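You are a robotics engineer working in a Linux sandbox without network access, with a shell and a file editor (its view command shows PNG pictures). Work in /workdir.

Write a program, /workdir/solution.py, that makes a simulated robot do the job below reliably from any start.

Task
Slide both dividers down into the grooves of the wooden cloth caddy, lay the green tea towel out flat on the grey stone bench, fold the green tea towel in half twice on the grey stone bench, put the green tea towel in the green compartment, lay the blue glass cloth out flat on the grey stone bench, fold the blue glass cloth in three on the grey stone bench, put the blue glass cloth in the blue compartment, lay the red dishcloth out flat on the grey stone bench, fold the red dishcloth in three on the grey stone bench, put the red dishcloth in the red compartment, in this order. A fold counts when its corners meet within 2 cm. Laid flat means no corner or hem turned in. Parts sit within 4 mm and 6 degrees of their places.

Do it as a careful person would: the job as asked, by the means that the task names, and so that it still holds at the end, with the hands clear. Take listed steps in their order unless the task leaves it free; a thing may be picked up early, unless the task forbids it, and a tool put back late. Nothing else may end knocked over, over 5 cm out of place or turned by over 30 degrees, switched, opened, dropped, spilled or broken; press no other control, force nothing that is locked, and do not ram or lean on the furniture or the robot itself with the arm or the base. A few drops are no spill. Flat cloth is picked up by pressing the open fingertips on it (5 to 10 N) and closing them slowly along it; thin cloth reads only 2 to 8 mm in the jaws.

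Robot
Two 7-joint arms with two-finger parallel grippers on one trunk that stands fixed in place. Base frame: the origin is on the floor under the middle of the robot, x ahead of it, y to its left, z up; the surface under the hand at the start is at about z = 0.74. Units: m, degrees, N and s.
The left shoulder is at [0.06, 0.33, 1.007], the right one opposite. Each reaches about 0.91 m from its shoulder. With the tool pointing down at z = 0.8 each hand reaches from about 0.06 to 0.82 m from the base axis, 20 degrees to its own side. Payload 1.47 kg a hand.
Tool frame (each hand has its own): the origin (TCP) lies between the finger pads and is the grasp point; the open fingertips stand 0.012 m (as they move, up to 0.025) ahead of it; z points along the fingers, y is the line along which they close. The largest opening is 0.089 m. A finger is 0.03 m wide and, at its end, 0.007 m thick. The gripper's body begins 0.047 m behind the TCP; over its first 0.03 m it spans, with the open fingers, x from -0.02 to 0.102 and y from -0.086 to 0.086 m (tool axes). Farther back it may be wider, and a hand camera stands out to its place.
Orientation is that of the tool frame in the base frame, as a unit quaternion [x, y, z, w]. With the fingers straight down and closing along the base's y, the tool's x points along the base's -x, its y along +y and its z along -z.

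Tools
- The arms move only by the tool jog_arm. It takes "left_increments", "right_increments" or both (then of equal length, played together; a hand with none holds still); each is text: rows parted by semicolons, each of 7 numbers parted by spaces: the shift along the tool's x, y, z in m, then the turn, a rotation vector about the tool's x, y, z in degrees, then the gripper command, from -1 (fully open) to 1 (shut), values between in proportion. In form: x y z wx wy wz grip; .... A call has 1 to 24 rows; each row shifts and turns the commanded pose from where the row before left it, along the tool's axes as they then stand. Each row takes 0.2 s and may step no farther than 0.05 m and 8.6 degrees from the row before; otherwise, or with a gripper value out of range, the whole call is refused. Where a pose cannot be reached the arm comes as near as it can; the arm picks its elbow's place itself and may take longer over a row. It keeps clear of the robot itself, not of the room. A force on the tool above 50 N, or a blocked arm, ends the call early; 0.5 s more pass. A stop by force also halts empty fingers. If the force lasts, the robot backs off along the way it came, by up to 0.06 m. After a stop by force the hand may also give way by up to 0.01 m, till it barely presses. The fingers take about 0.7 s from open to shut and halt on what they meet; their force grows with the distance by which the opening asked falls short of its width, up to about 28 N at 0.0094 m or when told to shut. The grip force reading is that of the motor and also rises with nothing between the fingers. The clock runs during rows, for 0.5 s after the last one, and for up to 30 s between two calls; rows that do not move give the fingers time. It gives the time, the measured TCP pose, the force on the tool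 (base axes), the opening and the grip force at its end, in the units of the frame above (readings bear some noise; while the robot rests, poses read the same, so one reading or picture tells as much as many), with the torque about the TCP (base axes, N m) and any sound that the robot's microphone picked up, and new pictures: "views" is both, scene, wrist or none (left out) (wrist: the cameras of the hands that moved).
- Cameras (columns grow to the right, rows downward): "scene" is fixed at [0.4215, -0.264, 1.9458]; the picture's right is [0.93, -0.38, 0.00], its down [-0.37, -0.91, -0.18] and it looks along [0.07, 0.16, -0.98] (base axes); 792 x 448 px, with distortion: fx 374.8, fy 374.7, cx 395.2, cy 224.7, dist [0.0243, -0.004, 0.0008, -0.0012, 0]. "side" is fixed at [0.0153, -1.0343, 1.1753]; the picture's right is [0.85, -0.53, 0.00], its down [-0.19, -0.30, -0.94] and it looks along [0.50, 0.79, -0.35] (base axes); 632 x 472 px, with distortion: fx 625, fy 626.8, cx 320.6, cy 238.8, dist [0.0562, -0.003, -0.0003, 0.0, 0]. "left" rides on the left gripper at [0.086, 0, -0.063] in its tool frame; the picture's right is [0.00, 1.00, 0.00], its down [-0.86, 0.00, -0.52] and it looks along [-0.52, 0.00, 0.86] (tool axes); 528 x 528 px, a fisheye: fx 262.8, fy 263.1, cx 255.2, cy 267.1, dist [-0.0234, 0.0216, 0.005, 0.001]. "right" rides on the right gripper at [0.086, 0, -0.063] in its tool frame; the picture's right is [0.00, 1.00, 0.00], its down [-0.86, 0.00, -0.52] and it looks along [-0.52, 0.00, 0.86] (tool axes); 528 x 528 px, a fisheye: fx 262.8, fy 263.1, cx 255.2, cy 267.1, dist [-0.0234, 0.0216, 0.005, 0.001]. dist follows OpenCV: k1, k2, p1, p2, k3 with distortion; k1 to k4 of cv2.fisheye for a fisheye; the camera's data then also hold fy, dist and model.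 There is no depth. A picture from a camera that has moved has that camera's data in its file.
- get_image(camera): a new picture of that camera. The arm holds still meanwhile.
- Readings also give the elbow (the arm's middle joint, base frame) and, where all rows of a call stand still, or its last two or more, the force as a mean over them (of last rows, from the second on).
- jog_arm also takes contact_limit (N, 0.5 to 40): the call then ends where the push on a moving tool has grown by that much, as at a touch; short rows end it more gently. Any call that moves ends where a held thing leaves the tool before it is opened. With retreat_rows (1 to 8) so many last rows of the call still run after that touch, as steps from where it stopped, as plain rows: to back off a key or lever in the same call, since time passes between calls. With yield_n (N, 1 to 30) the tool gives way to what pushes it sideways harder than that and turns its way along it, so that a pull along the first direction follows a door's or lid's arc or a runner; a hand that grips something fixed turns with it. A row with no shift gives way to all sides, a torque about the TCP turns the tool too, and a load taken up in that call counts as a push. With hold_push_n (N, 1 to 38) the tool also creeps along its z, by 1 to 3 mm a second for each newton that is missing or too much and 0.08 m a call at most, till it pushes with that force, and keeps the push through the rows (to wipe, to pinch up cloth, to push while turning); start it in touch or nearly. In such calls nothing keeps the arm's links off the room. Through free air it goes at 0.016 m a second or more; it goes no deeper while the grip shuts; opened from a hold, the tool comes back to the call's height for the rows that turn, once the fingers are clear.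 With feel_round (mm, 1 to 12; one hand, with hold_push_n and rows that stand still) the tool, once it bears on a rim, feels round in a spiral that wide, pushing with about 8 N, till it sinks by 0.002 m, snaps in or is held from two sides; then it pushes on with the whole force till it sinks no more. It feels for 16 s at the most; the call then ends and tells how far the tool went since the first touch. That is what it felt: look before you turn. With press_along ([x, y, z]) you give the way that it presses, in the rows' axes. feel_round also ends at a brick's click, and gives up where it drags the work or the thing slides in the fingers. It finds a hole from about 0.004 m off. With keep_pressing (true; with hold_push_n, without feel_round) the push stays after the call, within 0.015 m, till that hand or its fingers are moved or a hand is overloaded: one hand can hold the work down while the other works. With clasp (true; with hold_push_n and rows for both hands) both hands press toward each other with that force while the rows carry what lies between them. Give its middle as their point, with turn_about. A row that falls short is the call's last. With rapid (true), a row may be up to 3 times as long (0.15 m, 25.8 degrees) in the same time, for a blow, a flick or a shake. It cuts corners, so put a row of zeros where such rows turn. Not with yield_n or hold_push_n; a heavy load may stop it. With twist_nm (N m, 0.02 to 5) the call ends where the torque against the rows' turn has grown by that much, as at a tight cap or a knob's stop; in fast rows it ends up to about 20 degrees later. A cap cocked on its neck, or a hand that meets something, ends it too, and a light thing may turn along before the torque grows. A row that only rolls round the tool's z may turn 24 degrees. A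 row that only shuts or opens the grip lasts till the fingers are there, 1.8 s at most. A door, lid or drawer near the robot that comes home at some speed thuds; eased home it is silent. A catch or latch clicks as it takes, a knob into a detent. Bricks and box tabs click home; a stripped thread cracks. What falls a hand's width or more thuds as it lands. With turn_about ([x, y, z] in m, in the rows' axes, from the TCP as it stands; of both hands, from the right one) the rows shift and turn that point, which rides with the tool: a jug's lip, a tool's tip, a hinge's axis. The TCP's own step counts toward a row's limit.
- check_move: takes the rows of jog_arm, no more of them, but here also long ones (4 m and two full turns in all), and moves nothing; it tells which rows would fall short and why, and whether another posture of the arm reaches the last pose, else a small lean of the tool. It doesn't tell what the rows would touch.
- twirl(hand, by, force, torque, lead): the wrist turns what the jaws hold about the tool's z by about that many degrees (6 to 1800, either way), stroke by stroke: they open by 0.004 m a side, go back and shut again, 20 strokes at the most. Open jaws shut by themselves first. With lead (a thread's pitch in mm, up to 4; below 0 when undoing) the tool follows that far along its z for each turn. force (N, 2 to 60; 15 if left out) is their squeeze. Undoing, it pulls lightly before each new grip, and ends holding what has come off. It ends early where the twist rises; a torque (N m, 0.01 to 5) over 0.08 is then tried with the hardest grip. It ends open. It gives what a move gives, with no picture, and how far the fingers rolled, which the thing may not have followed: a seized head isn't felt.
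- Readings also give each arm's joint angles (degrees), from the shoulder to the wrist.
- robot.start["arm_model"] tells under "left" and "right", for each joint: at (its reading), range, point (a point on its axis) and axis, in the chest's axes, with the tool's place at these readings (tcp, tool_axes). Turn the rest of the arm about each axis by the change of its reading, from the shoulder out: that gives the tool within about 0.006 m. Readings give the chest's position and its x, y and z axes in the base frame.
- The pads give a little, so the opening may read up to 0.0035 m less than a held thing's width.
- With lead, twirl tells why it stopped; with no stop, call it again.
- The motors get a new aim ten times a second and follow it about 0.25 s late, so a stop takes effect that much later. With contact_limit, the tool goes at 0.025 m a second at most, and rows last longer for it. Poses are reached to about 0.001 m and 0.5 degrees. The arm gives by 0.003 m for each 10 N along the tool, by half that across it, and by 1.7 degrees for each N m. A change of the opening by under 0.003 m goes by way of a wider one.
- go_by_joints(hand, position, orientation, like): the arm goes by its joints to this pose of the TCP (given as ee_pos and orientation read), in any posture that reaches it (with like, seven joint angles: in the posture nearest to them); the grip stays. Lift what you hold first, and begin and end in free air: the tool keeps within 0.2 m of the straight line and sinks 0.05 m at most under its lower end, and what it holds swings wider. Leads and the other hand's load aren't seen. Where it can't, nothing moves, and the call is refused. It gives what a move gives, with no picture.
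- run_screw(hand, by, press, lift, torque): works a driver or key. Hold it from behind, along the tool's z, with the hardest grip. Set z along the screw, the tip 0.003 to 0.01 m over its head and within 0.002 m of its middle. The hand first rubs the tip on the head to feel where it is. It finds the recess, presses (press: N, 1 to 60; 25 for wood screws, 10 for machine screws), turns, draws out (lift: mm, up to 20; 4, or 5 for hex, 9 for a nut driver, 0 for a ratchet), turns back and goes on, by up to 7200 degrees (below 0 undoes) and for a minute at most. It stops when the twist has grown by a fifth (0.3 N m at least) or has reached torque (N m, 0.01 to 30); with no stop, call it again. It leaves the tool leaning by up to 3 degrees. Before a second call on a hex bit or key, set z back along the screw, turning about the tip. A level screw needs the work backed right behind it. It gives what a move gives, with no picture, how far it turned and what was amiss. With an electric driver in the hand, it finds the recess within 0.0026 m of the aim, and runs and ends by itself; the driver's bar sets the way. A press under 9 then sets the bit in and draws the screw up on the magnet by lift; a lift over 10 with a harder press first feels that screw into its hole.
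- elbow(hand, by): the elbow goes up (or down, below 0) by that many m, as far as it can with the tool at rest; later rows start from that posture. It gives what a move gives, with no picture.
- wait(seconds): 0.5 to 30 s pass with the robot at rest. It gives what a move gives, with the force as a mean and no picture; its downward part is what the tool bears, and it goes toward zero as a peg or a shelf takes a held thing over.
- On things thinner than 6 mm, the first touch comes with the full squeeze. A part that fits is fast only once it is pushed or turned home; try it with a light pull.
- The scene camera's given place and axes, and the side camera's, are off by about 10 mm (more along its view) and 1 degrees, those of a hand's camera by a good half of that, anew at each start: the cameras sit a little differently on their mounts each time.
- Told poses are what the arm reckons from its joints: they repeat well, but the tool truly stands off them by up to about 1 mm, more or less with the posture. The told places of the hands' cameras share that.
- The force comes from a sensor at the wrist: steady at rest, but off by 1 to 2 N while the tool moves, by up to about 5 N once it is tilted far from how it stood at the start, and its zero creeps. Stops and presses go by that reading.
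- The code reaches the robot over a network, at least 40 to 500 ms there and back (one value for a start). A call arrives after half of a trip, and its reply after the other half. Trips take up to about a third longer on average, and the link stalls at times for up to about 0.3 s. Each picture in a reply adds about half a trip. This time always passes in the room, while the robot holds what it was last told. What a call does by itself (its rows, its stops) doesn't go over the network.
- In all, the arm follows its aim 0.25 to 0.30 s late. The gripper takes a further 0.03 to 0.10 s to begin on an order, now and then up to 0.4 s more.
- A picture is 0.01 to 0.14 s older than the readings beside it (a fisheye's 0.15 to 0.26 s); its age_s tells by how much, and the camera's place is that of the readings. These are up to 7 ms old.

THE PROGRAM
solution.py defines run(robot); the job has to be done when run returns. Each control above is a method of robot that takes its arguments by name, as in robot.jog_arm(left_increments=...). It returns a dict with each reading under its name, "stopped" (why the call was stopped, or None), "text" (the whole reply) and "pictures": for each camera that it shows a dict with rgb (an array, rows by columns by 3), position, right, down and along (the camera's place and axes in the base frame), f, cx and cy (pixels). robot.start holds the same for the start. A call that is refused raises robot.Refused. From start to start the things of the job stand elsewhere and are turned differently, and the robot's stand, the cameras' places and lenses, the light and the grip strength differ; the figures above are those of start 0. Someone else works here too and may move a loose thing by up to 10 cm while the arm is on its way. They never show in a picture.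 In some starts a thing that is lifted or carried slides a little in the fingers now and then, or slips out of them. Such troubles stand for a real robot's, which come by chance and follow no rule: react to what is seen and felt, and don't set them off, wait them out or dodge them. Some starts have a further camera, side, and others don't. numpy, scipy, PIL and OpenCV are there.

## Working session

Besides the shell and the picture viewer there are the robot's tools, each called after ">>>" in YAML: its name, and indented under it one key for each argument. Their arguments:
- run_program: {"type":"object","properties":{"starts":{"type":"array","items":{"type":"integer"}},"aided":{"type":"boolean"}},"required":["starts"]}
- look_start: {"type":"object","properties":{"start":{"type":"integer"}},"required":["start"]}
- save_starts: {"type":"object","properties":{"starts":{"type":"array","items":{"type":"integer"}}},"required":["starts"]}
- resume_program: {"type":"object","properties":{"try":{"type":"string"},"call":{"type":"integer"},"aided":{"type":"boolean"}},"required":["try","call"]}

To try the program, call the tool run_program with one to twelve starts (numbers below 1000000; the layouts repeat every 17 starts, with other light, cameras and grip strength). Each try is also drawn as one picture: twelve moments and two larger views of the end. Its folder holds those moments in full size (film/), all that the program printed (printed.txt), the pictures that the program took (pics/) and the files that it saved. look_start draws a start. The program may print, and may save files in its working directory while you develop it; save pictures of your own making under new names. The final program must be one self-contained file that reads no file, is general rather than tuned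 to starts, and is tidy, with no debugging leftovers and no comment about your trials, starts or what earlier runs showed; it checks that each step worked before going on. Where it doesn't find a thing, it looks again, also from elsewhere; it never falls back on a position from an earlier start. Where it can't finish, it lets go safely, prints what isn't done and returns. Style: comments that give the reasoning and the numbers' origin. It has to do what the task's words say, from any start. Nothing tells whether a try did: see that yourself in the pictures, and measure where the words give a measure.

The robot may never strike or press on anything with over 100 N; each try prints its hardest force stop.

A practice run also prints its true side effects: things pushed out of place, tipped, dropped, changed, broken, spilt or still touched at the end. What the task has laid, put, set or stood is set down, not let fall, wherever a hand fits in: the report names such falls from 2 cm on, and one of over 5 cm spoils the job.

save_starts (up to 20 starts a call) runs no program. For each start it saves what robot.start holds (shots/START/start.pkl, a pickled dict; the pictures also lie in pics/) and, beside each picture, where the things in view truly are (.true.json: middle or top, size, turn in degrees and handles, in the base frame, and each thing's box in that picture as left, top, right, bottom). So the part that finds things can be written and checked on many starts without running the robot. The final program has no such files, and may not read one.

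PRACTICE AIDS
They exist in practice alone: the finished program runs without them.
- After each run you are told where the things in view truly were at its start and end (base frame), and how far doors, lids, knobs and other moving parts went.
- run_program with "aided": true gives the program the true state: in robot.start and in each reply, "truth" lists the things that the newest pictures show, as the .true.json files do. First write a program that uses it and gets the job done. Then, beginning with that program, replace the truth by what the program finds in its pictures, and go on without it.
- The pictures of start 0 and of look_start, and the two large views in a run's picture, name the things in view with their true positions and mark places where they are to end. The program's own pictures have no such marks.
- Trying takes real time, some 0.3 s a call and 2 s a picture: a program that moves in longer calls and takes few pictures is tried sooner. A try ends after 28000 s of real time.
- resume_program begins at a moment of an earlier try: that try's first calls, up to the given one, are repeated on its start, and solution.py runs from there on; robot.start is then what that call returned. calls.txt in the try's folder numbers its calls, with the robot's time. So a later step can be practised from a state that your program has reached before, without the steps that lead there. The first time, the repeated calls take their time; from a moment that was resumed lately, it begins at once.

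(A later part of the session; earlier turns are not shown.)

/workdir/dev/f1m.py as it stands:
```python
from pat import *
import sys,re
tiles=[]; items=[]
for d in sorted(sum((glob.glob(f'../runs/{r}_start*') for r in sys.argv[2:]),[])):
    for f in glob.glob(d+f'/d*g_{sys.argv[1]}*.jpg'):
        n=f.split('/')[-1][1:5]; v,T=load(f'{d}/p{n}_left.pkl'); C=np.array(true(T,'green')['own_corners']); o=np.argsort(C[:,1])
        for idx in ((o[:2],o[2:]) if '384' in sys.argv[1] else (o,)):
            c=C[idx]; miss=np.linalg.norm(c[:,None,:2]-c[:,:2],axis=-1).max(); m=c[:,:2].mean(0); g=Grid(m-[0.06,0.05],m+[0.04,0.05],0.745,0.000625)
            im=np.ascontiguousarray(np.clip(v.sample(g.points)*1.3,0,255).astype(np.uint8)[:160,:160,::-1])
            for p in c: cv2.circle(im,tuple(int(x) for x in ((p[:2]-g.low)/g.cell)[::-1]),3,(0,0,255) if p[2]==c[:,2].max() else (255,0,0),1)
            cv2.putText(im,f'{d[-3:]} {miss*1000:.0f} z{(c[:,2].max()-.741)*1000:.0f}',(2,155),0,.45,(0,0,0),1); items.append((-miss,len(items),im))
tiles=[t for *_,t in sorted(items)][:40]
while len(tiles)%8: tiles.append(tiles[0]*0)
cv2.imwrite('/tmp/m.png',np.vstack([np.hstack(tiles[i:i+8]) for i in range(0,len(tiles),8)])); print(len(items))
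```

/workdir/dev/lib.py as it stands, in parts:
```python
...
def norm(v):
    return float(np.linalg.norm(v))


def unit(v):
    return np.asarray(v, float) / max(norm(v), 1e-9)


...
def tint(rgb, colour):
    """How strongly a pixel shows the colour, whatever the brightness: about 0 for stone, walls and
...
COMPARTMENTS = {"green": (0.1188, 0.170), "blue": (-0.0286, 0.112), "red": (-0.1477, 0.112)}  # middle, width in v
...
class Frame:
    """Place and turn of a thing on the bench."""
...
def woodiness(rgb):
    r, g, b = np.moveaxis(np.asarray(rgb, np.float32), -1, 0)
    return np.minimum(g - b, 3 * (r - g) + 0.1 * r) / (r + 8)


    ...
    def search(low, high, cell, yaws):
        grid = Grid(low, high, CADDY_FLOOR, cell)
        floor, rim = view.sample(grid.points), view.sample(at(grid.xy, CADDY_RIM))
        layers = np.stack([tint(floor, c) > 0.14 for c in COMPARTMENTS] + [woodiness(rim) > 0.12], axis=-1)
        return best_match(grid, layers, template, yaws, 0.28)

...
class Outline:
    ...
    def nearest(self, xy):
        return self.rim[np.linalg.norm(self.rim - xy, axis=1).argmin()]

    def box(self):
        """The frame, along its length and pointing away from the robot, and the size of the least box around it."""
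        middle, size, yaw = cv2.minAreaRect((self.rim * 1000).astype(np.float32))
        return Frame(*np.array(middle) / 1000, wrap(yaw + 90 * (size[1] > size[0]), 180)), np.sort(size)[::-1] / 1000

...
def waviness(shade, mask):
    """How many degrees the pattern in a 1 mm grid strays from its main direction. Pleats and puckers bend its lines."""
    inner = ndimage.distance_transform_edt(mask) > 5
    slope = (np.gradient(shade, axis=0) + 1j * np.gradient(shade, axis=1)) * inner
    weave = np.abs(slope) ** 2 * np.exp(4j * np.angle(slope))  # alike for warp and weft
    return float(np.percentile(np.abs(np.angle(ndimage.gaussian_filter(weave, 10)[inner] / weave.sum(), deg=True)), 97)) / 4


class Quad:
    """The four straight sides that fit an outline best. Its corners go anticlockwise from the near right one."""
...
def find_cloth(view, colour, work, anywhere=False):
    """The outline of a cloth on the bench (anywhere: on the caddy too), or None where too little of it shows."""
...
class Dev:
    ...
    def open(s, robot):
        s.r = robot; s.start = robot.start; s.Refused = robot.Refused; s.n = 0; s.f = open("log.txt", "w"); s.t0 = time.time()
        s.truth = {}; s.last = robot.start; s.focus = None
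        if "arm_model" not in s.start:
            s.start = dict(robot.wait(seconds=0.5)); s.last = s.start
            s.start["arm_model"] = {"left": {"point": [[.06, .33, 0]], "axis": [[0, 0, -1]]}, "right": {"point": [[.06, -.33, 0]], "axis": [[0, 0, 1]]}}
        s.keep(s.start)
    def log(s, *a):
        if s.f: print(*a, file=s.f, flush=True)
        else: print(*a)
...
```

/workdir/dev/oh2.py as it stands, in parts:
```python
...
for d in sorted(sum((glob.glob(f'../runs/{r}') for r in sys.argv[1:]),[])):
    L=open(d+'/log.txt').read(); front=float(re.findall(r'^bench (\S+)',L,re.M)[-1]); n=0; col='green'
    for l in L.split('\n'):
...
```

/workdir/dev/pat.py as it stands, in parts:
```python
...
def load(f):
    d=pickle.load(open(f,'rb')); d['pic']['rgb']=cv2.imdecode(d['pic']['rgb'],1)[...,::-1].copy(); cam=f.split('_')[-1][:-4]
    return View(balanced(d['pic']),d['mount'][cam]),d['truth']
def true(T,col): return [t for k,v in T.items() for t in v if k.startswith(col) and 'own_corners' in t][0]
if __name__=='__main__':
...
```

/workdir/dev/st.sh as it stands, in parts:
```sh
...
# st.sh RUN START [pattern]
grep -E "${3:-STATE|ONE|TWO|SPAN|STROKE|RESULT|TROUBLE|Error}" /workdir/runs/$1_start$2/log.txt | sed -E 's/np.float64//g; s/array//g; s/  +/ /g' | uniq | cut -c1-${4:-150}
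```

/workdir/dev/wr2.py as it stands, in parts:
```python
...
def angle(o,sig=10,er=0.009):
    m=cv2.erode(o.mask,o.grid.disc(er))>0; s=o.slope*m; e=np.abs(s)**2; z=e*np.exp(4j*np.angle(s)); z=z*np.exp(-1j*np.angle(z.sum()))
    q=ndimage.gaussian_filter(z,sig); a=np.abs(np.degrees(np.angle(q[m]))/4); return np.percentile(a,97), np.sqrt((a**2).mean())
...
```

View /tmp/m.png

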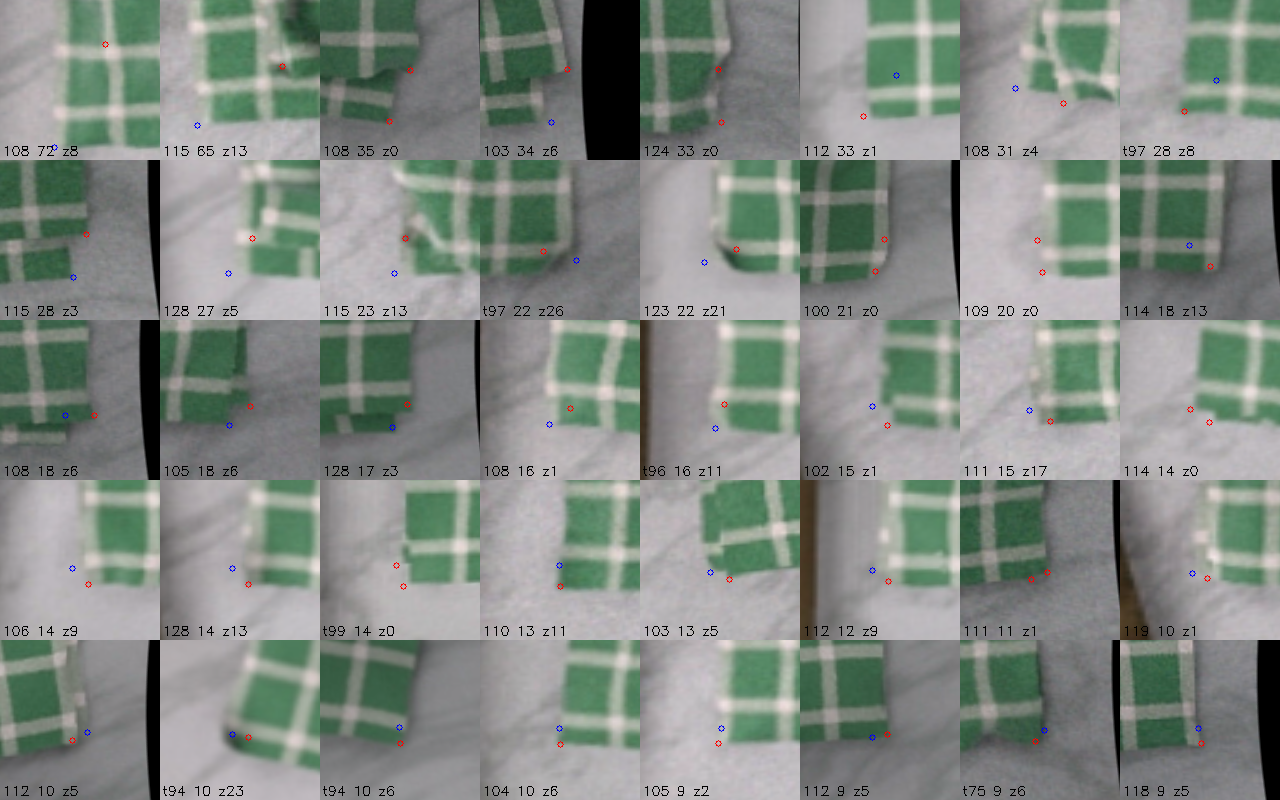

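```bash
cd /workdir/dev; python3 f1m.py fold192 036 037 038 039 040 041 042 043
```

```text
34
```

View /tmp/m.png

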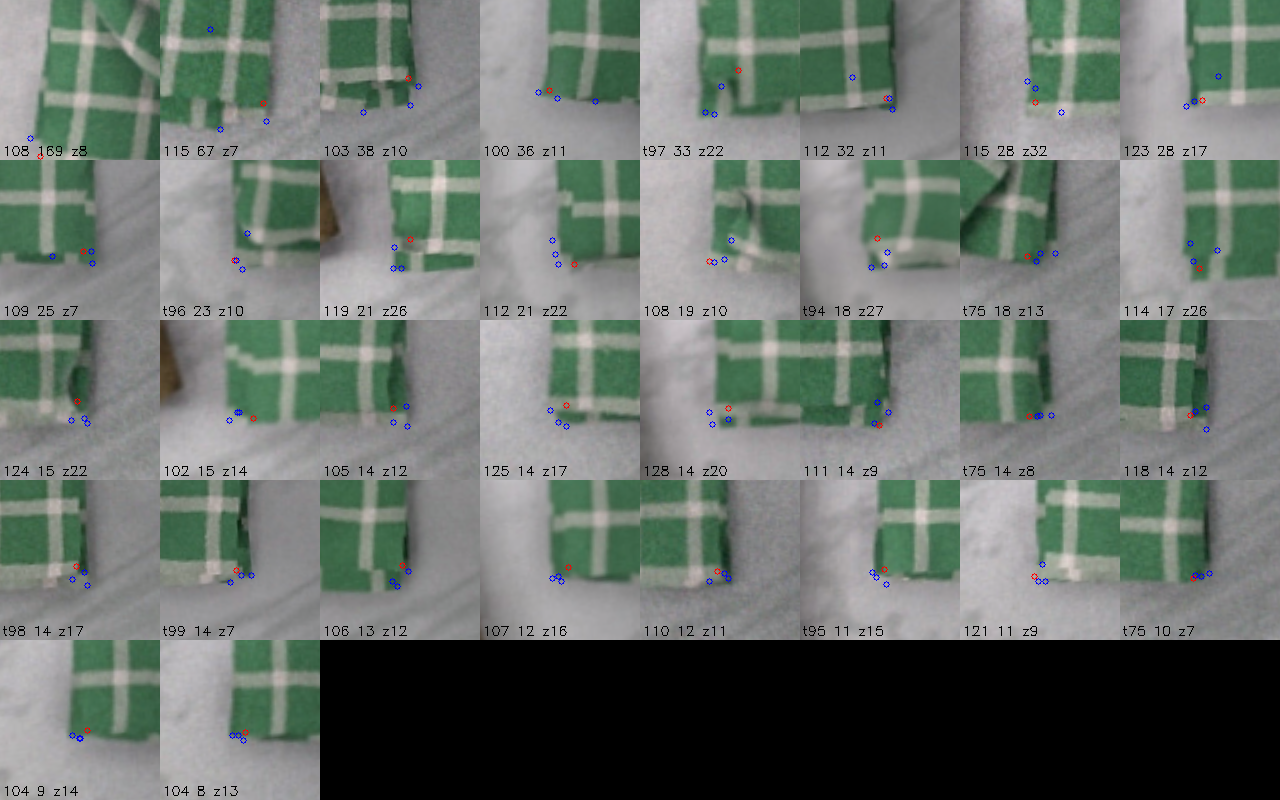

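```bash
cd /workdir/dev; cat src/b_vision.py | sed -n 1,90p | grep -n -A12 -E "^def tint|^class Grid|^class Frame"; cat > f1f.py <<'E'
from pat import *
import sys,re
class W: pass
def work(d):
    L=open(d+'/log.txt').read(); w=W(); w.front,w.back,w.left_wall=map(float,re.findall(r'^bench (\S+) (\S+) (\S+)',L,re.M)[-1]); w.caddy=Frame(0.5,-0.9,0); w.tray=None
    c=re.findall(r'^fit caddy \[\s*(\S+)\s+(\S+)\s+(\S+?)\s*\]',L,re.M); w.caddy=Frame(*map(float,c[-1])); return w
def ragged(o,corner,a,b,size=0.06):
    s=np.arange(0.002,size,0.001); xy=corner+s[:,None,None]*a+s[None,:,None]*b
    shade=ndimage.map_coordinates(o.dye,np.moveaxis((xy-o.grid.low)/o.grid.cell,-1,0),order=1); shade/=np.percentile(shade,75)
    slope=np.gradient(shade,axis=0)+1j*np.gradient(shade,axis=1)
    sv=np.linalg.svd(shade,compute_uv=False)
    lum=ndimage.map_coordinates(cv2.GaussianBlur(o.rgb[...,1],(0,0),1.0),np.moveaxis((xy-o.grid.low)/o.grid.cell,-1,0),order=1); med=np.median(lum[shade>0.8])
    return norm(sv[1:])/sv[0]*100, norm(sv[3:])/sv[0]*100,100*(np.abs(slope)**2*np.sin(2*np.angle(slope))**2).sum()/(np.abs(slope)**2).sum(), 100*np.maximum(1-lum/med-0.1,0).mean()*10
rows=[]
for d in sorted(sum((glob.glob(f'../runs/{r}_start*') for r in sys.argv[1:]),[])):
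    for f in glob.glob(d+f'/d*g_fold384*.jpg'):
        n=f.split('/')[-1][1:5]; v,T=load(f'{d}/p{n}_left.pkl'); C=np.array(true(T,'green')['own_corners']); k=np.argsort(C[:,1]); o=find_cloth(v,'green',work(d)); q=Quad(o); c=q.corners
        ex=np.abs(o.box()[1]-[0.384,0.135]).max(); taper=np.abs(np.subtract(*q.lengths.reshape(2,2))).max(); wv=waviness(o.dye,o.mask)
        F=[ragged(o,c[i],unit(c[j]-c[i]),unit(c[l]-c[i])) for i,j,l in ((0,1,3),(3,2,0))]; miss=[1000*norm(C[i[0],:2]-C[i[1],:2]) for i in (k[:2],k[2:])]
        bl=[1000*norm(c[i]-o.nearest(c[i])) for i in (0,3)]
        rows.append((max(miss),d[-3:],np.round(miss).tolist(),'ex %.0f tap %.0f wav %.0f'%(ex*1000,taper*1000,wv),'blunt',np.round(bl).tolist(),'|',*[np.round(x,1).tolist() for x in np.array(F).T]))
for r in sorted(rows,key=lambda r:-r[0]): print(*r[1:])
E
python3 f1f.py 036 037 038 039 040 043 | sed 's/\.0\([],]\)/\1/g; s/, /,/g'
```

```text
50:class Grid:
51-    """A patch of a level plane, for seeing pictures from straight above. Rows go along x."""
52-
53-    def __init__(self, low, high, z, cell):
54-        self.low, self.cell = np.array(low, float), cell
55-        x, y = (np.arange(low[i], high[i], cell) for i in (0, 1))
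56-        self.xy = np.stack(np.meshgrid(x, y, indexing="ij"), axis=-1)
57-        self.points = at(self.xy, z)
58-
59-    def value(self, layer, xy):
60-        index = (np.asarray(xy) - self.low) / self.cell
61-        flat = index.reshape(-1, 2).T
62-        return ndimage.map_coordinates(layer.astype(np.float32), flat, order=1).reshape(index.shape[:-1])
--
81:def tint(rgb, colour):
82-    """How strongly a pixel shows the colour, whatever the brightness: about 0 for stone, walls and
83-    white, 0.3 to 0.6 for the dyed cloths and the caddy's floors."""
84-    r, g, b = np.moveaxis(np.asarray(rgb, np.float32), -1, 0)
85-    if colour == "green":
86-        return (g - np.maximum(r, b)) / (g + 8)
87-    if colour == "blue":
88-        return (b - np.maximum(r, g)) / (b + 8)
89-    # Wood is reddish too, but its green stands well above its blue.
90-    return (r - g - 1.5 * np.abs(g - b)) / (r + 8)Traceback (most recent call last):
  File "/workdir/dev/f1f.py", line 17, in <module>
    n=f.split('/')[-1][1:5]; v,T=load(f'{d}/p{n}_left.pkl'); C=np.array(true(T,'green')['own_corners']); k=np.argsort(C[:,1]); o=find_cloth(v,'green',work(d)); q=Quad(o); c=q.corners
                                                                                                                                                      ~~~~^^^
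  File "/workdir/dev/f1f.py", line 6, in work
    c=re.findall(r'^fit caddy \[\s*(\S+)\s+(\S+)\s+(\S+?)\s*\]',L,re.M); w.caddy=Frame(*map(float,c[-1])); return w
                                                                                                  ~^^^^
IndexError: list index out of range
```

```bash
cd /workdir/dev; sed -i '6s/.*/    return w/' f1f.py; python3 f1f.py 036 037 038 039 040 043 | sed 's/\.0\([],]\)/\1/g; s/, /,/g'
```

```text
108 [72,35] ex 13 tap 16 wav 15 blunt [5,2] | [20.5,10.800000190734863] [10.600000381469727,4.599999904632568] [41.099998474121094,25.600000381469727] [1.899999976158142,0]
115 [65,28] ex 10 tap 17 wav 9 blunt [14,5] | [43.599998474121094,21.600000381469727] [20.200000762939453,8.5] [48.5,29] [39.20000076293945,0.800000011920929]
103 [13,34] ex 14 tap 3 wav 11 blunt [9,10] | [22.600000381469727,38.400001525878906] [8.399999618530273,13.600000381469727] [32.599998474121094,38.599998474121094] [16.5,15.199999809265137]
124 [9,33] ex 9 tap 7 wav 9 blunt [1,3] | [21.399999618530273,8.800000190734863] [8.199999809265137,4.800000190734863] [37.400001525878906,24.299999237060547] [58.29999923706055,0]
112 [33,10] ex 4 tap 13 wav 8 blunt [5,7] | [11.5,20.200000762939453] [4.599999904632568,5.5] [19.899999618530273,27.100000381469727] [0,0]
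108 [31,18] ex 15 tap 30 wav 15 blunt [9,1] | [25.399999618530273,14.399999618530273] [7.5,5.699999809265137] [35.900001525878906,24.899999618530273] [5.199999809265137,0]
t97 [28,22] ex 6 tap 2 wav 8 blunt [4,2] | [7.800000190734863,7.800000190734863] [3.700000047683716,4.5] [27.5,23.5] [0,0]
128 [27,17] ex 15 tap 6 wav 26 blunt [5,5] | [42.900001525878906,23.200000762939453] [19.899999618530273,7.400000095367432] [48.5,23.799999237060547] [4.300000190734863,0]
115 [23,8] ex 6 tap 9 wav 11 blunt [9,2] | [19.899999618530273,9.5] [6.599999904632568,4.800000190734863] [33.70000076293945,24.100000381469727] [6.099999904632568,0.4000000059604645]
123 [22,6] ex 10 tap 2 wav 6 blunt [4,1] | [9.899999618530273,6.099999904632568] [4.699999809265137,3] [22.899999618530273,18.600000381469727] [0.10000000149011612,0]
100 [4,21] ex 5 tap 6 wav 12 blunt [1,8] | [8.199999809265137,19.200000762939453] [3.299999952316284,9.5] [23.100000381469727,43.5] [0,2.700000047683716]
109 [20,3] ex 13 tap 10 wav 8 blunt [12,3] | [22.799999237060547,9] [8.800000190734863,4.199999809265137] [35.79999923706055,20] [3.200000047683716,0]
114 [14,18] ex 3 tap 0 wav 9 blunt [4,0] | [17.100000381469727,15] [7.199999809265137,5.599999904632568] [33,23.899999618530273] [11.699999809265137,0]
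105 [9,18] ex 14 tap 3 wav 12 blunt [3,1] | [11.800000190734863,11.800000190734863] [4.400000095367432,3.5] [29.5,18.899999618530273] [0,0.10000000149011612]
108 [16,4] ex 14 tap 4 wav 9 blunt [1,2] | [12.300000190734863,9.300000190734863] [5.099999904632568,4.699999809265137] [31.100000381469727,20.700000762939453] [0,0]
t96 [16,8] ex 9 tap 3 wav 10 blunt [4,3] | [12.399999618530273,8.699999809265137] [3.5999999046325684,3.9000000953674316] [30.399999618530273,19.299999237060547] [0,0]
102 [15,3] ex 7 tap 12 wav 10 blunt [5,2] | [12,6.900000095367432] [4.699999809265137,3.9000000953674316] [25.899999618530273,21.899999618530273] [0,0]
111 [15,11] ex 14 tap 13 wav 11 blunt [1,7] | [13.699999809265137,18.100000381469727] [4.5,8.600000381469727] [30.299999237060547,37.599998474121094] [0,1.7999999523162842]
106 [14,8] ex 3 tap 7 wav 6 blunt [5,0] | [11.300000190734863,9.600000381469727] [5.400000095367432,3] [26,18] [1.899999976158142,0]
128 [14,8] ex 12 tap 9 wav 11 blunt [1,1] | [12.899999618530273,5.900000095367432] [3.4000000953674316,3.299999952316284] [29.5,18.799999237060547] [0,0]
t99 [14,9] ex 6 tap 1 wav 8 blunt [2,3] | [10.800000190734863,6.699999809265137] [3.4000000953674316,3.799999952316284] [25.5,17] [0,0]
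110 [13,4] ex 5 tap 3 wav 10 blunt [5,1] | [11.399999618530273,7.900000095367432] [4.599999904632568,4.400000095367432] [31.399999618530273,21.5] [0,0]
112 [12,9] ex 9 tap 6 wav 6 blunt [2,5] | [8.199999809265137,10.199999809265137] [4.400000095367432,4.300000190734863] [24.799999237060547,19.600000381469727] [0.20000000298023224,0]
119 [10,5] ex 5 tap 5 wav 12 blunt [6,4] | [23,8.300000190734863] [5.599999904632568,4.900000095367432] [34.29999923706055,19.600000381469727] [0,0]
t94 [10,10] ex 10 tap 8 wav 7 blunt [5,10] | [10.899999618530273,12.100000381469727] [5.800000190734863,4.300000190734863] [27.799999237060547,26.899999618530273] [0,0.10000000149011612]
104 [10,5] ex 11 tap 6 wav 8 blunt [1,2] | [8,8.5] [3.200000047683716,4.300000190734863] [25.799999237060547,20.600000381469727] [0,1.7999999523162842]
t75 [9,9] ex 8 tap 3 wav 10 blunt [5,4] | [10.800000190734863,11.399999618530273] [4.599999904632568,5.099999904632568] [29.200000762939453,22.600000381469727] [0,0]
118 [6,9] ex 11 tap 3 wav 7 blunt [4,3] | [12.100000381469727,8.5] [5,5.400000095367432] [25.700000762939453,19.5] [0,0]
107 [9,6] ex 8 tap 6 wav 8 blunt [2,2] | [12.899999618530273,9.5] [4.599999904632568,4.5] [24.700000762939453,19.399999618530273] [0,0]
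t95 [4,9] ex 3 tap 6 wav 6 blunt [5,3] | [8.600000381469727,6.400000095367432] [3.799999952316284,3.299999952316284] [23.5,17.399999618530273] [0,0]
t98 [8,8] ex 9 tap 5 wav 7 blunt [4,1] | [15,5.599999904632568] [4.699999809265137,3.299999952316284] [24.5,16.700000762939453] [0,0]
104 [8,8] ex 8 tap 9 wav 8 blunt [1,1] | [7.800000190734863,7.300000190734863] [4.199999809265137,3.9000000953674316] [27.399999618530273,22.299999237060547] [0,0]
125 [8,6] ex 8 tap 4 wav 9 blunt [4,1] | [11.300000190734863,8.600000381469727] [4.199999809265137,5.099999904632568] [28.299999237060547,23.700000762939453] [0,0]
121 [7,4] ex 7 tap 3 wav 8 blunt [1,0] | [12.399999618530273,6.199999809265137] [4,3.700000047683716] [28.100000381469727,19.100000381469727] [0,1.399999976158142]
```

```bash
cd /workdir/dev; awk '/^RESULT 201/{f=1} f&&/^(STATE|TWO|ONE|SPAN|PINCH)/{print substr($0,1,150); if(++n>26) exit}' ../runs/043_start128/log.txt | sed 's/array//g; s/np.float64//g'; cat > st.py <<'E'
from pat import *
import sys,re
rows=[];tiles=[]
for d in sorted(sum((glob.glob(f'../runs/{r}_start*') for r in sys.argv[1:]),[])):
    L=open(d+'/log.txt').read()
    for f in sorted(glob.glob(d+'/d*_stowed.jpg')):
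        n=int(f.split('/')[-1][1:5]); col={'g':'green','b':'blue','r':'red'}[f.split('_')[-2]]; m=re.search(rf'^RESULT {n} stowed (\[.*?\])',L,re.M); bgr=cv2.imread(f)
        h=int(COMPARTMENTS[col][1]*500)-4; rgb=bgr[100-h:100+h,30:310,::-1].astype(np.float32)/1.25; weakest=rgb.min(-1)
        white=(weakest>1.6*np.percentile(weakest,40)+8)&(woodiness(rgb)<0.12)
        mask=cv2.morphologyEx(np.pad(cv2.medianBlur(white.astype(np.uint8),3),40),cv2.MORPH_CLOSE,np.ones((61,61),np.uint8))[40:-40,40:-40]
        wv=waviness(cv2.GaussianBlur(white.astype(np.float32),(0,0),1.5),mask)
        M=eval(m[1]); im=bgr[100-h-4:100+h+4,20:320].copy(); im=cv2.resize(im,(180,100)); cv2.putText(im,f'w{wv:.0f} '+(str(max(M)) if col=='green' else ','.join(map(str,M))),(2,12),0,.45,(0,255,255),1); rows.append((col,-wv,len(rows),im))
tiles=[r[-1] for r in sorted(rows)]
while len(tiles)%7: tiles.append(tiles[0]*0)
cv2.imwrite('/tmp/m.png',np.vstack([np.hstack(tiles[i:i+7]) for i in range(0,len(tiles),7)]))
E
python3 st.py 036 039 040 042 043
```

```text
STATE 208 green t738 fill 0.49 true 0.51
TWO 2.59 [(([0.4384, 0.3679]), (0.9), (0.91)), (([ 0.4469, -0.0168]), (0.56), (0.0))] turn -1 body 1
PINCH 8 l 40 p1 3.1/18 =3.1 r 40 p0 2.3/28 =2.3
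SPAN 0.339
STATE 223 green t839 fill 0.47 true 0.48
TWO 3.18 [(([0.3216, 0.3613]), (0.87), (0.9)), (([ 0.3249, -0.0235]), (0.91), (0.69))] turn -1 body 
PINCH 8 l 40 p0 2.3/10 =2.1 r 40 p0 2.9/10 =2.3
SPAN 0.342
STATE 240 green t972 fill 0.47 true 0.47
TWO 1.88 [(([0.3303, 0.3835]), (0.84), (0.12)), (([0.3053, 0.0016]), (0.77), (0.0))] turn 4 body 1.0
PINCH 8 l 40 p0 2.9/12 =2.3 r 40 p0 3.6/7 =2.9
SPAN 0.338
STATE 256 green t1104 fill 0.47 true 0.48
TWO 1.77 [(([0.4361, 0.3695]), (0.85), (0.49)), (([ 0.4316, -0.0303]), (0.5), (0.0))] turn 1 body -1
PINCH 8 l 40 p1 2.3/28 =2.3 r 40 p0 10.9/26 =10.9
SPAN 0.394
STATE 274 green t1191 fill 0.53 true 0.54
TWO 2.34 [(([0.529 , 0.2748]), (0.86), (0.57)), (([ 0.3427, -0.0401]), (0.99), (0.0))] turn 31 body 
PINCH 8 l 40 p0 0.0/10 =0.0 r 40 p0 3.6/9 =2.9
PINCH 8 l 48 p0 2.1/19 =2.1
SPAN 0.313
STATE 295 green t1328 fill 0.84 true 0.83 short [19, 5, 15, 31] blunt [2, 2, 3, 17] 
STATE 302 green t1364 fill 0.87 true 0.84 short [0, 6, 7, 28] blunt [13, 4, 1, 2] 
STATE 312 green t1401 fill 0.91 true 0.9 short [22, 7, 12, 9] blunt [3, 3, 3, 2] 
STATE 325 green t1433 fill 0.93 true 0.91 short [17, 4, 10, 6] blunt [3, 2, 4, 3] 
STATE 339 green t1465 fill 0.94 true 0.92 short [15, 3, 8, 5] blunt [3, 2, 3, 4] 
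STATE 352 green t1496 fill 0.94 true 0.92 short [18, 2, 7, 7] blunt [4, 2, 3, 3] 
```

View /tmp/m.png

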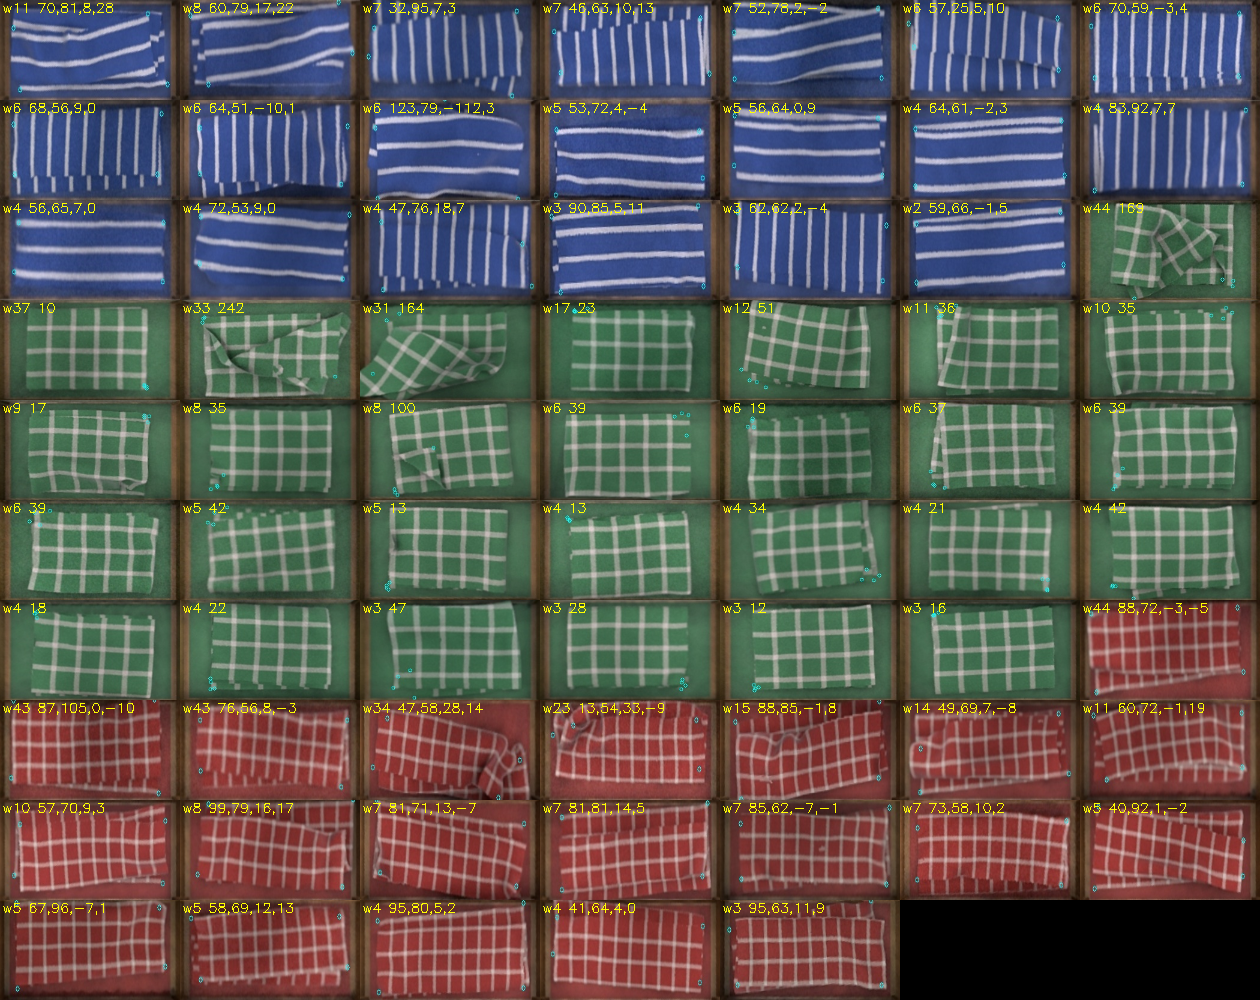

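```bash
cd /workdir/dev; cat > zt.py <<'E'
import sys,glob,re,numpy as np
def unit(v): return v/np.linalg.norm(v)
for d in sorted(sum((glob.glob(f'../runs/{r}_start*') for r in sys.argv[1:]),[])):
    seq=None
    for l in open(d+'/log.txt'):
        m=re.match(r'STATE \d+ (\w+) t',l)
        if m: col=m[1]
        m=re.match(r"RESULT (\d+) (\S+) (\[.*?\]) z (\[.*?\]) (.*) C (\[\[.*\]\])",l)
        if m and len(eval(m[3]))==4:
            C=np.column_stack([eval(m[6]),eval(m[4])])
            if m[2].startswith('fold'): seq=[('Z',C)]
            elif seq and m[2]=='slid': seq.append(('sl',C))
            elif seq and m[2]=='stowed':
                seq.append(('S',C)); C0=seq[0][1]; P=[(0,1),(3,2)] if np.linalg.norm(C0[0]-C0[1])<np.linalg.norm(C0[0]-C0[3]) else [(0,3),(1,2)]
                T=[c for k,c in seq if k=='t']
                if T and T[0][P[0][0],0]>T[0][P[1][0],0]: P=P[::-1]
                print(d[9:].replace('start',''),col[0],*[f"{k}:"+'/'.join(str(round(np.linalg.norm(c[a]-c[b]))) for a,b in P) for k,c in seq],g); seq=None
        m=re.match(r'TRACK .* (\[\[.*\]\])',l)
        if m and seq: seq.append(('t',np.array(eval(m[1]))))
        m=re.match(r'SCOOP (\d\S+)',l)
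        if m: g=m[1]
E
python3 zt.py 036 039 043
```

```text
36_100 b Z:77/51 sl:81/52 t:80/51 t:80/51 t:81/67 t:77/83 t:76/53 S:81/53 3.6
36_100 r Z:105/96 sl:106/99 t:106/95 t:106/95 t:108/89 t:103/86 t:101/87 S:109/87 3.6
36_102 b Z:112/92 sl:111/92 t:112/91 t:114/90 t:188/74 t:191/95 t:152/79 S:166/80 2.1
36_102 r Z:72/68 sl:73/69 t:79/65 t:77/65 t:77/90 t:76/87 t:72/85 S:74/85 3.2
36_103 b Z:65/96 sl:73/97 t:71/97 t:69/97 t:71/90 t:73/92 t:71/54 S:76/54 3.6
36_103 r Z:69/79 sl:68/80 t:66/79 t:65/79 t:65/84 t:61/92 t:60/86 S:63/85 3.6
36_104 b Z:78/77 sl:78/79 t:78/81 t:81/80 t:78/96 t:77/89 t:75/64 S:84/64 3.2
36_104 r Z:78/65 sl:77/65 t:72/65 t:66/65 t:70/79 t:68/72 t:66/60 S:71/60 3.6
36_95 b Z:83/68 sl:81/67 t:81/57 t:84/57 t:86/73 t:81/72 t:82/71 S:86/71 3.3
36_95 r Z:72/69 sl:70/69 t:69/65 t:64/65 t:65/60 t:63/58 t:62/58 S:71/58 3.6
36_96 b Z:104/70 sl:103/69 t:101/72 t:99/72 t:99/49 t:96/52 t:98/33 S:95/33 4.0
36_96 r Z:75/74 sl:76/83 t:78/81 t:73/82 t:73/86 t:70/82 t:65/89 S:76/89 11.6
36_97 b Z:75/70 sl:75/70 t:74/70 t:72/70 t:71/67 t:74/78 t:63/59 S:72/60 3.7
36_97 r Z:68/97 sl:64/94 t:66/95 t:66/95 t:66/87 t:63/80 t:62/53 S:61/53 3.7
36_99 b Z:66/63 sl:67/61 t:64/60 t:62/60 t:63/58 t:61/60 t:60/48 S:65/48 3.6
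36_99 r Z:78/69 sl:77/72 t:77/73 t:80/73 t:81/68 t:82/77 t:83/82 S:82/83 3.6
39_105 b Z:69/73 sl:68/73 t:65/71 t:61/71 t:62/83 t:58/83 t:58/65 S:62/65 3.6
39_105 r Z:91/91 sl:91/90 t:92/91 t:93/90 t:93/73 t:96/68 t:96/80 S:95/81 3.6
39_106 b Z:74/86 sl:70/86 t:61/83 t:58/83 t:58/85 t:62/86 t:62/65 S:62/65 3.6
39_106 r Z:82/95 sl:84/97 t:86/91 t:94/91 t:96/97 t:99/95 t:89/90 S:86/90 3.6
39_107 b Z:90/89 sl:90/90 t:90/89 t:89/89 t:88/87 t:90/84 t:91/84 S:93/84 3.7
39_107 r Z:76/66 sl:75/66 t:76/65 t:69/65 t:72/75 t:67/87 t:67/63 S:75/62 3.7
39_108 b Z:52/67 sl:50/67 t:49/65 t:45/65 t:46/64 t:50/63 t:51/28 S:58/27 3.6
39_109 b Z:83/97 sl:82/96 t:80/94 t:85/94 t:84/91 t:83/94 t:84/90 S:86/90 3.6
39_109 r Z:71/84 sl:69/86 t:67/89 t:69/89 t:68/93 t:65/92 t:65/96 S:65/96 3.6
39_110 b Z:71/68 sl:69/69 t:69/66 t:65/66 t:65/64 t:63/66 t:63/56 S:66/56 3.7
39_110 r Z:89/88 sl:89/89 t:88/88 t:90/87 t:90/95 t:93/84 t:91/81 S:101/80 6.0
39_111 b Z:65/73 sl:64/72 t:65/71 t:66/71 t:66/64 t:70/64 t:69/61 S:67/61 3.5
39_111 r Z:95/96 sl:95/97 t:95/95 t:95/95 t:96/87 t:98/88 t:97/73 S:96/73 3.5
39_112 b Z:76/74 sl:74/74 t:72/71 t:68/71 t:68/78 t:71/77 t:71/59 S:73/59 3.4
39_112 r Z:69/91 sl:69/93 t:67/93 t:63/92 t:64/80 t:63/84 t:66/49 S:70/49 11.8
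39_114 b Z:74/74 sl:74/73 t:72/69 t:67/69 t:68/73 t:66/92 t:64/57 S:66/59 3.6
39_114 r Z:72/63 sl:70/62 t:72/63 t:66/62 t:72/78 t:74/77 t:74/59 S:76/59 3.6
39_118 b Z:69/63 sl:68/64 t:69/55 t:60/54 t:61/70 t:61/70 t:61/51 S:67/51 3.6
39_118 r Z:59/65 sl:60/63 t:59/59 t:39/59 t:47/63 t:46/67 t:48/60 S:57/61 4.5
39_119 b Z:64/74 sl:63/77 t:58/81 t:50/81 t:49/76 t:48/77 t:49/73 S:54/72 11.5
39_119 r Z:74/74 sl:73/74 t:73/73 t:72/73 t:74/61 t:73/64 t:73/58 S:74/58 3.5
43_129 r Z:41/91 sl:40/90 t:39/90 t:42/90 t:44/88 t:41/92 t:40/92 S:41/92 3.6
43_129 r Z:72/68 sl:71/67 t:69/63 t:66/64 t:65/65 t:64/89 t:63/42 S:64/41 3.6
43_130 b Z:68/62 sl:67/62 t:68/60 t:66/60 t:67/67 t:68/68 t:70/57 S:69/57 3.4
```

```bash
cd /workdir/dev; grep -n "part, gap = \|top, taut\|way = part" src_old4/i_fold.py; python3 - <<'E'
s=open('st.py').read()
a=s.index("        white=("); b=s.index("        M=eval")
s=s[:a]+'''        dye=tint(cv2.GaussianBlur(rgb,(0,0),1.0),col)
        white=(dye<0.6*np.median(dye))&(weakest>1.3*np.median(weakest))&(woodiness(rgb)<0.12)
        P=np.argwhere(white); lo,hi=np.percentile(P,[1,99],axis=0).astype(int); mask=np.zeros(white.shape,np.uint8); mask[lo[0]:hi[0],lo[1]:hi[1]]=1
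        wv=waviness(dye,mask); size=(hi-lo)[::-1]-([192,135] if col=='green' else [239,80])
'''+s[b:]
s=s.replace("rows.append((col,-wv","cv2.putText(im,str(size),(2,95),0,.45,(0,255,255),1); rows.append((col,-wv")
open('st.py','w').write(s)
E
python3 st.py 036 039 040 042 043
```

```text
155:        top, taut = 0.056, DEV.pick("taut", (0.0, 0.002))
```

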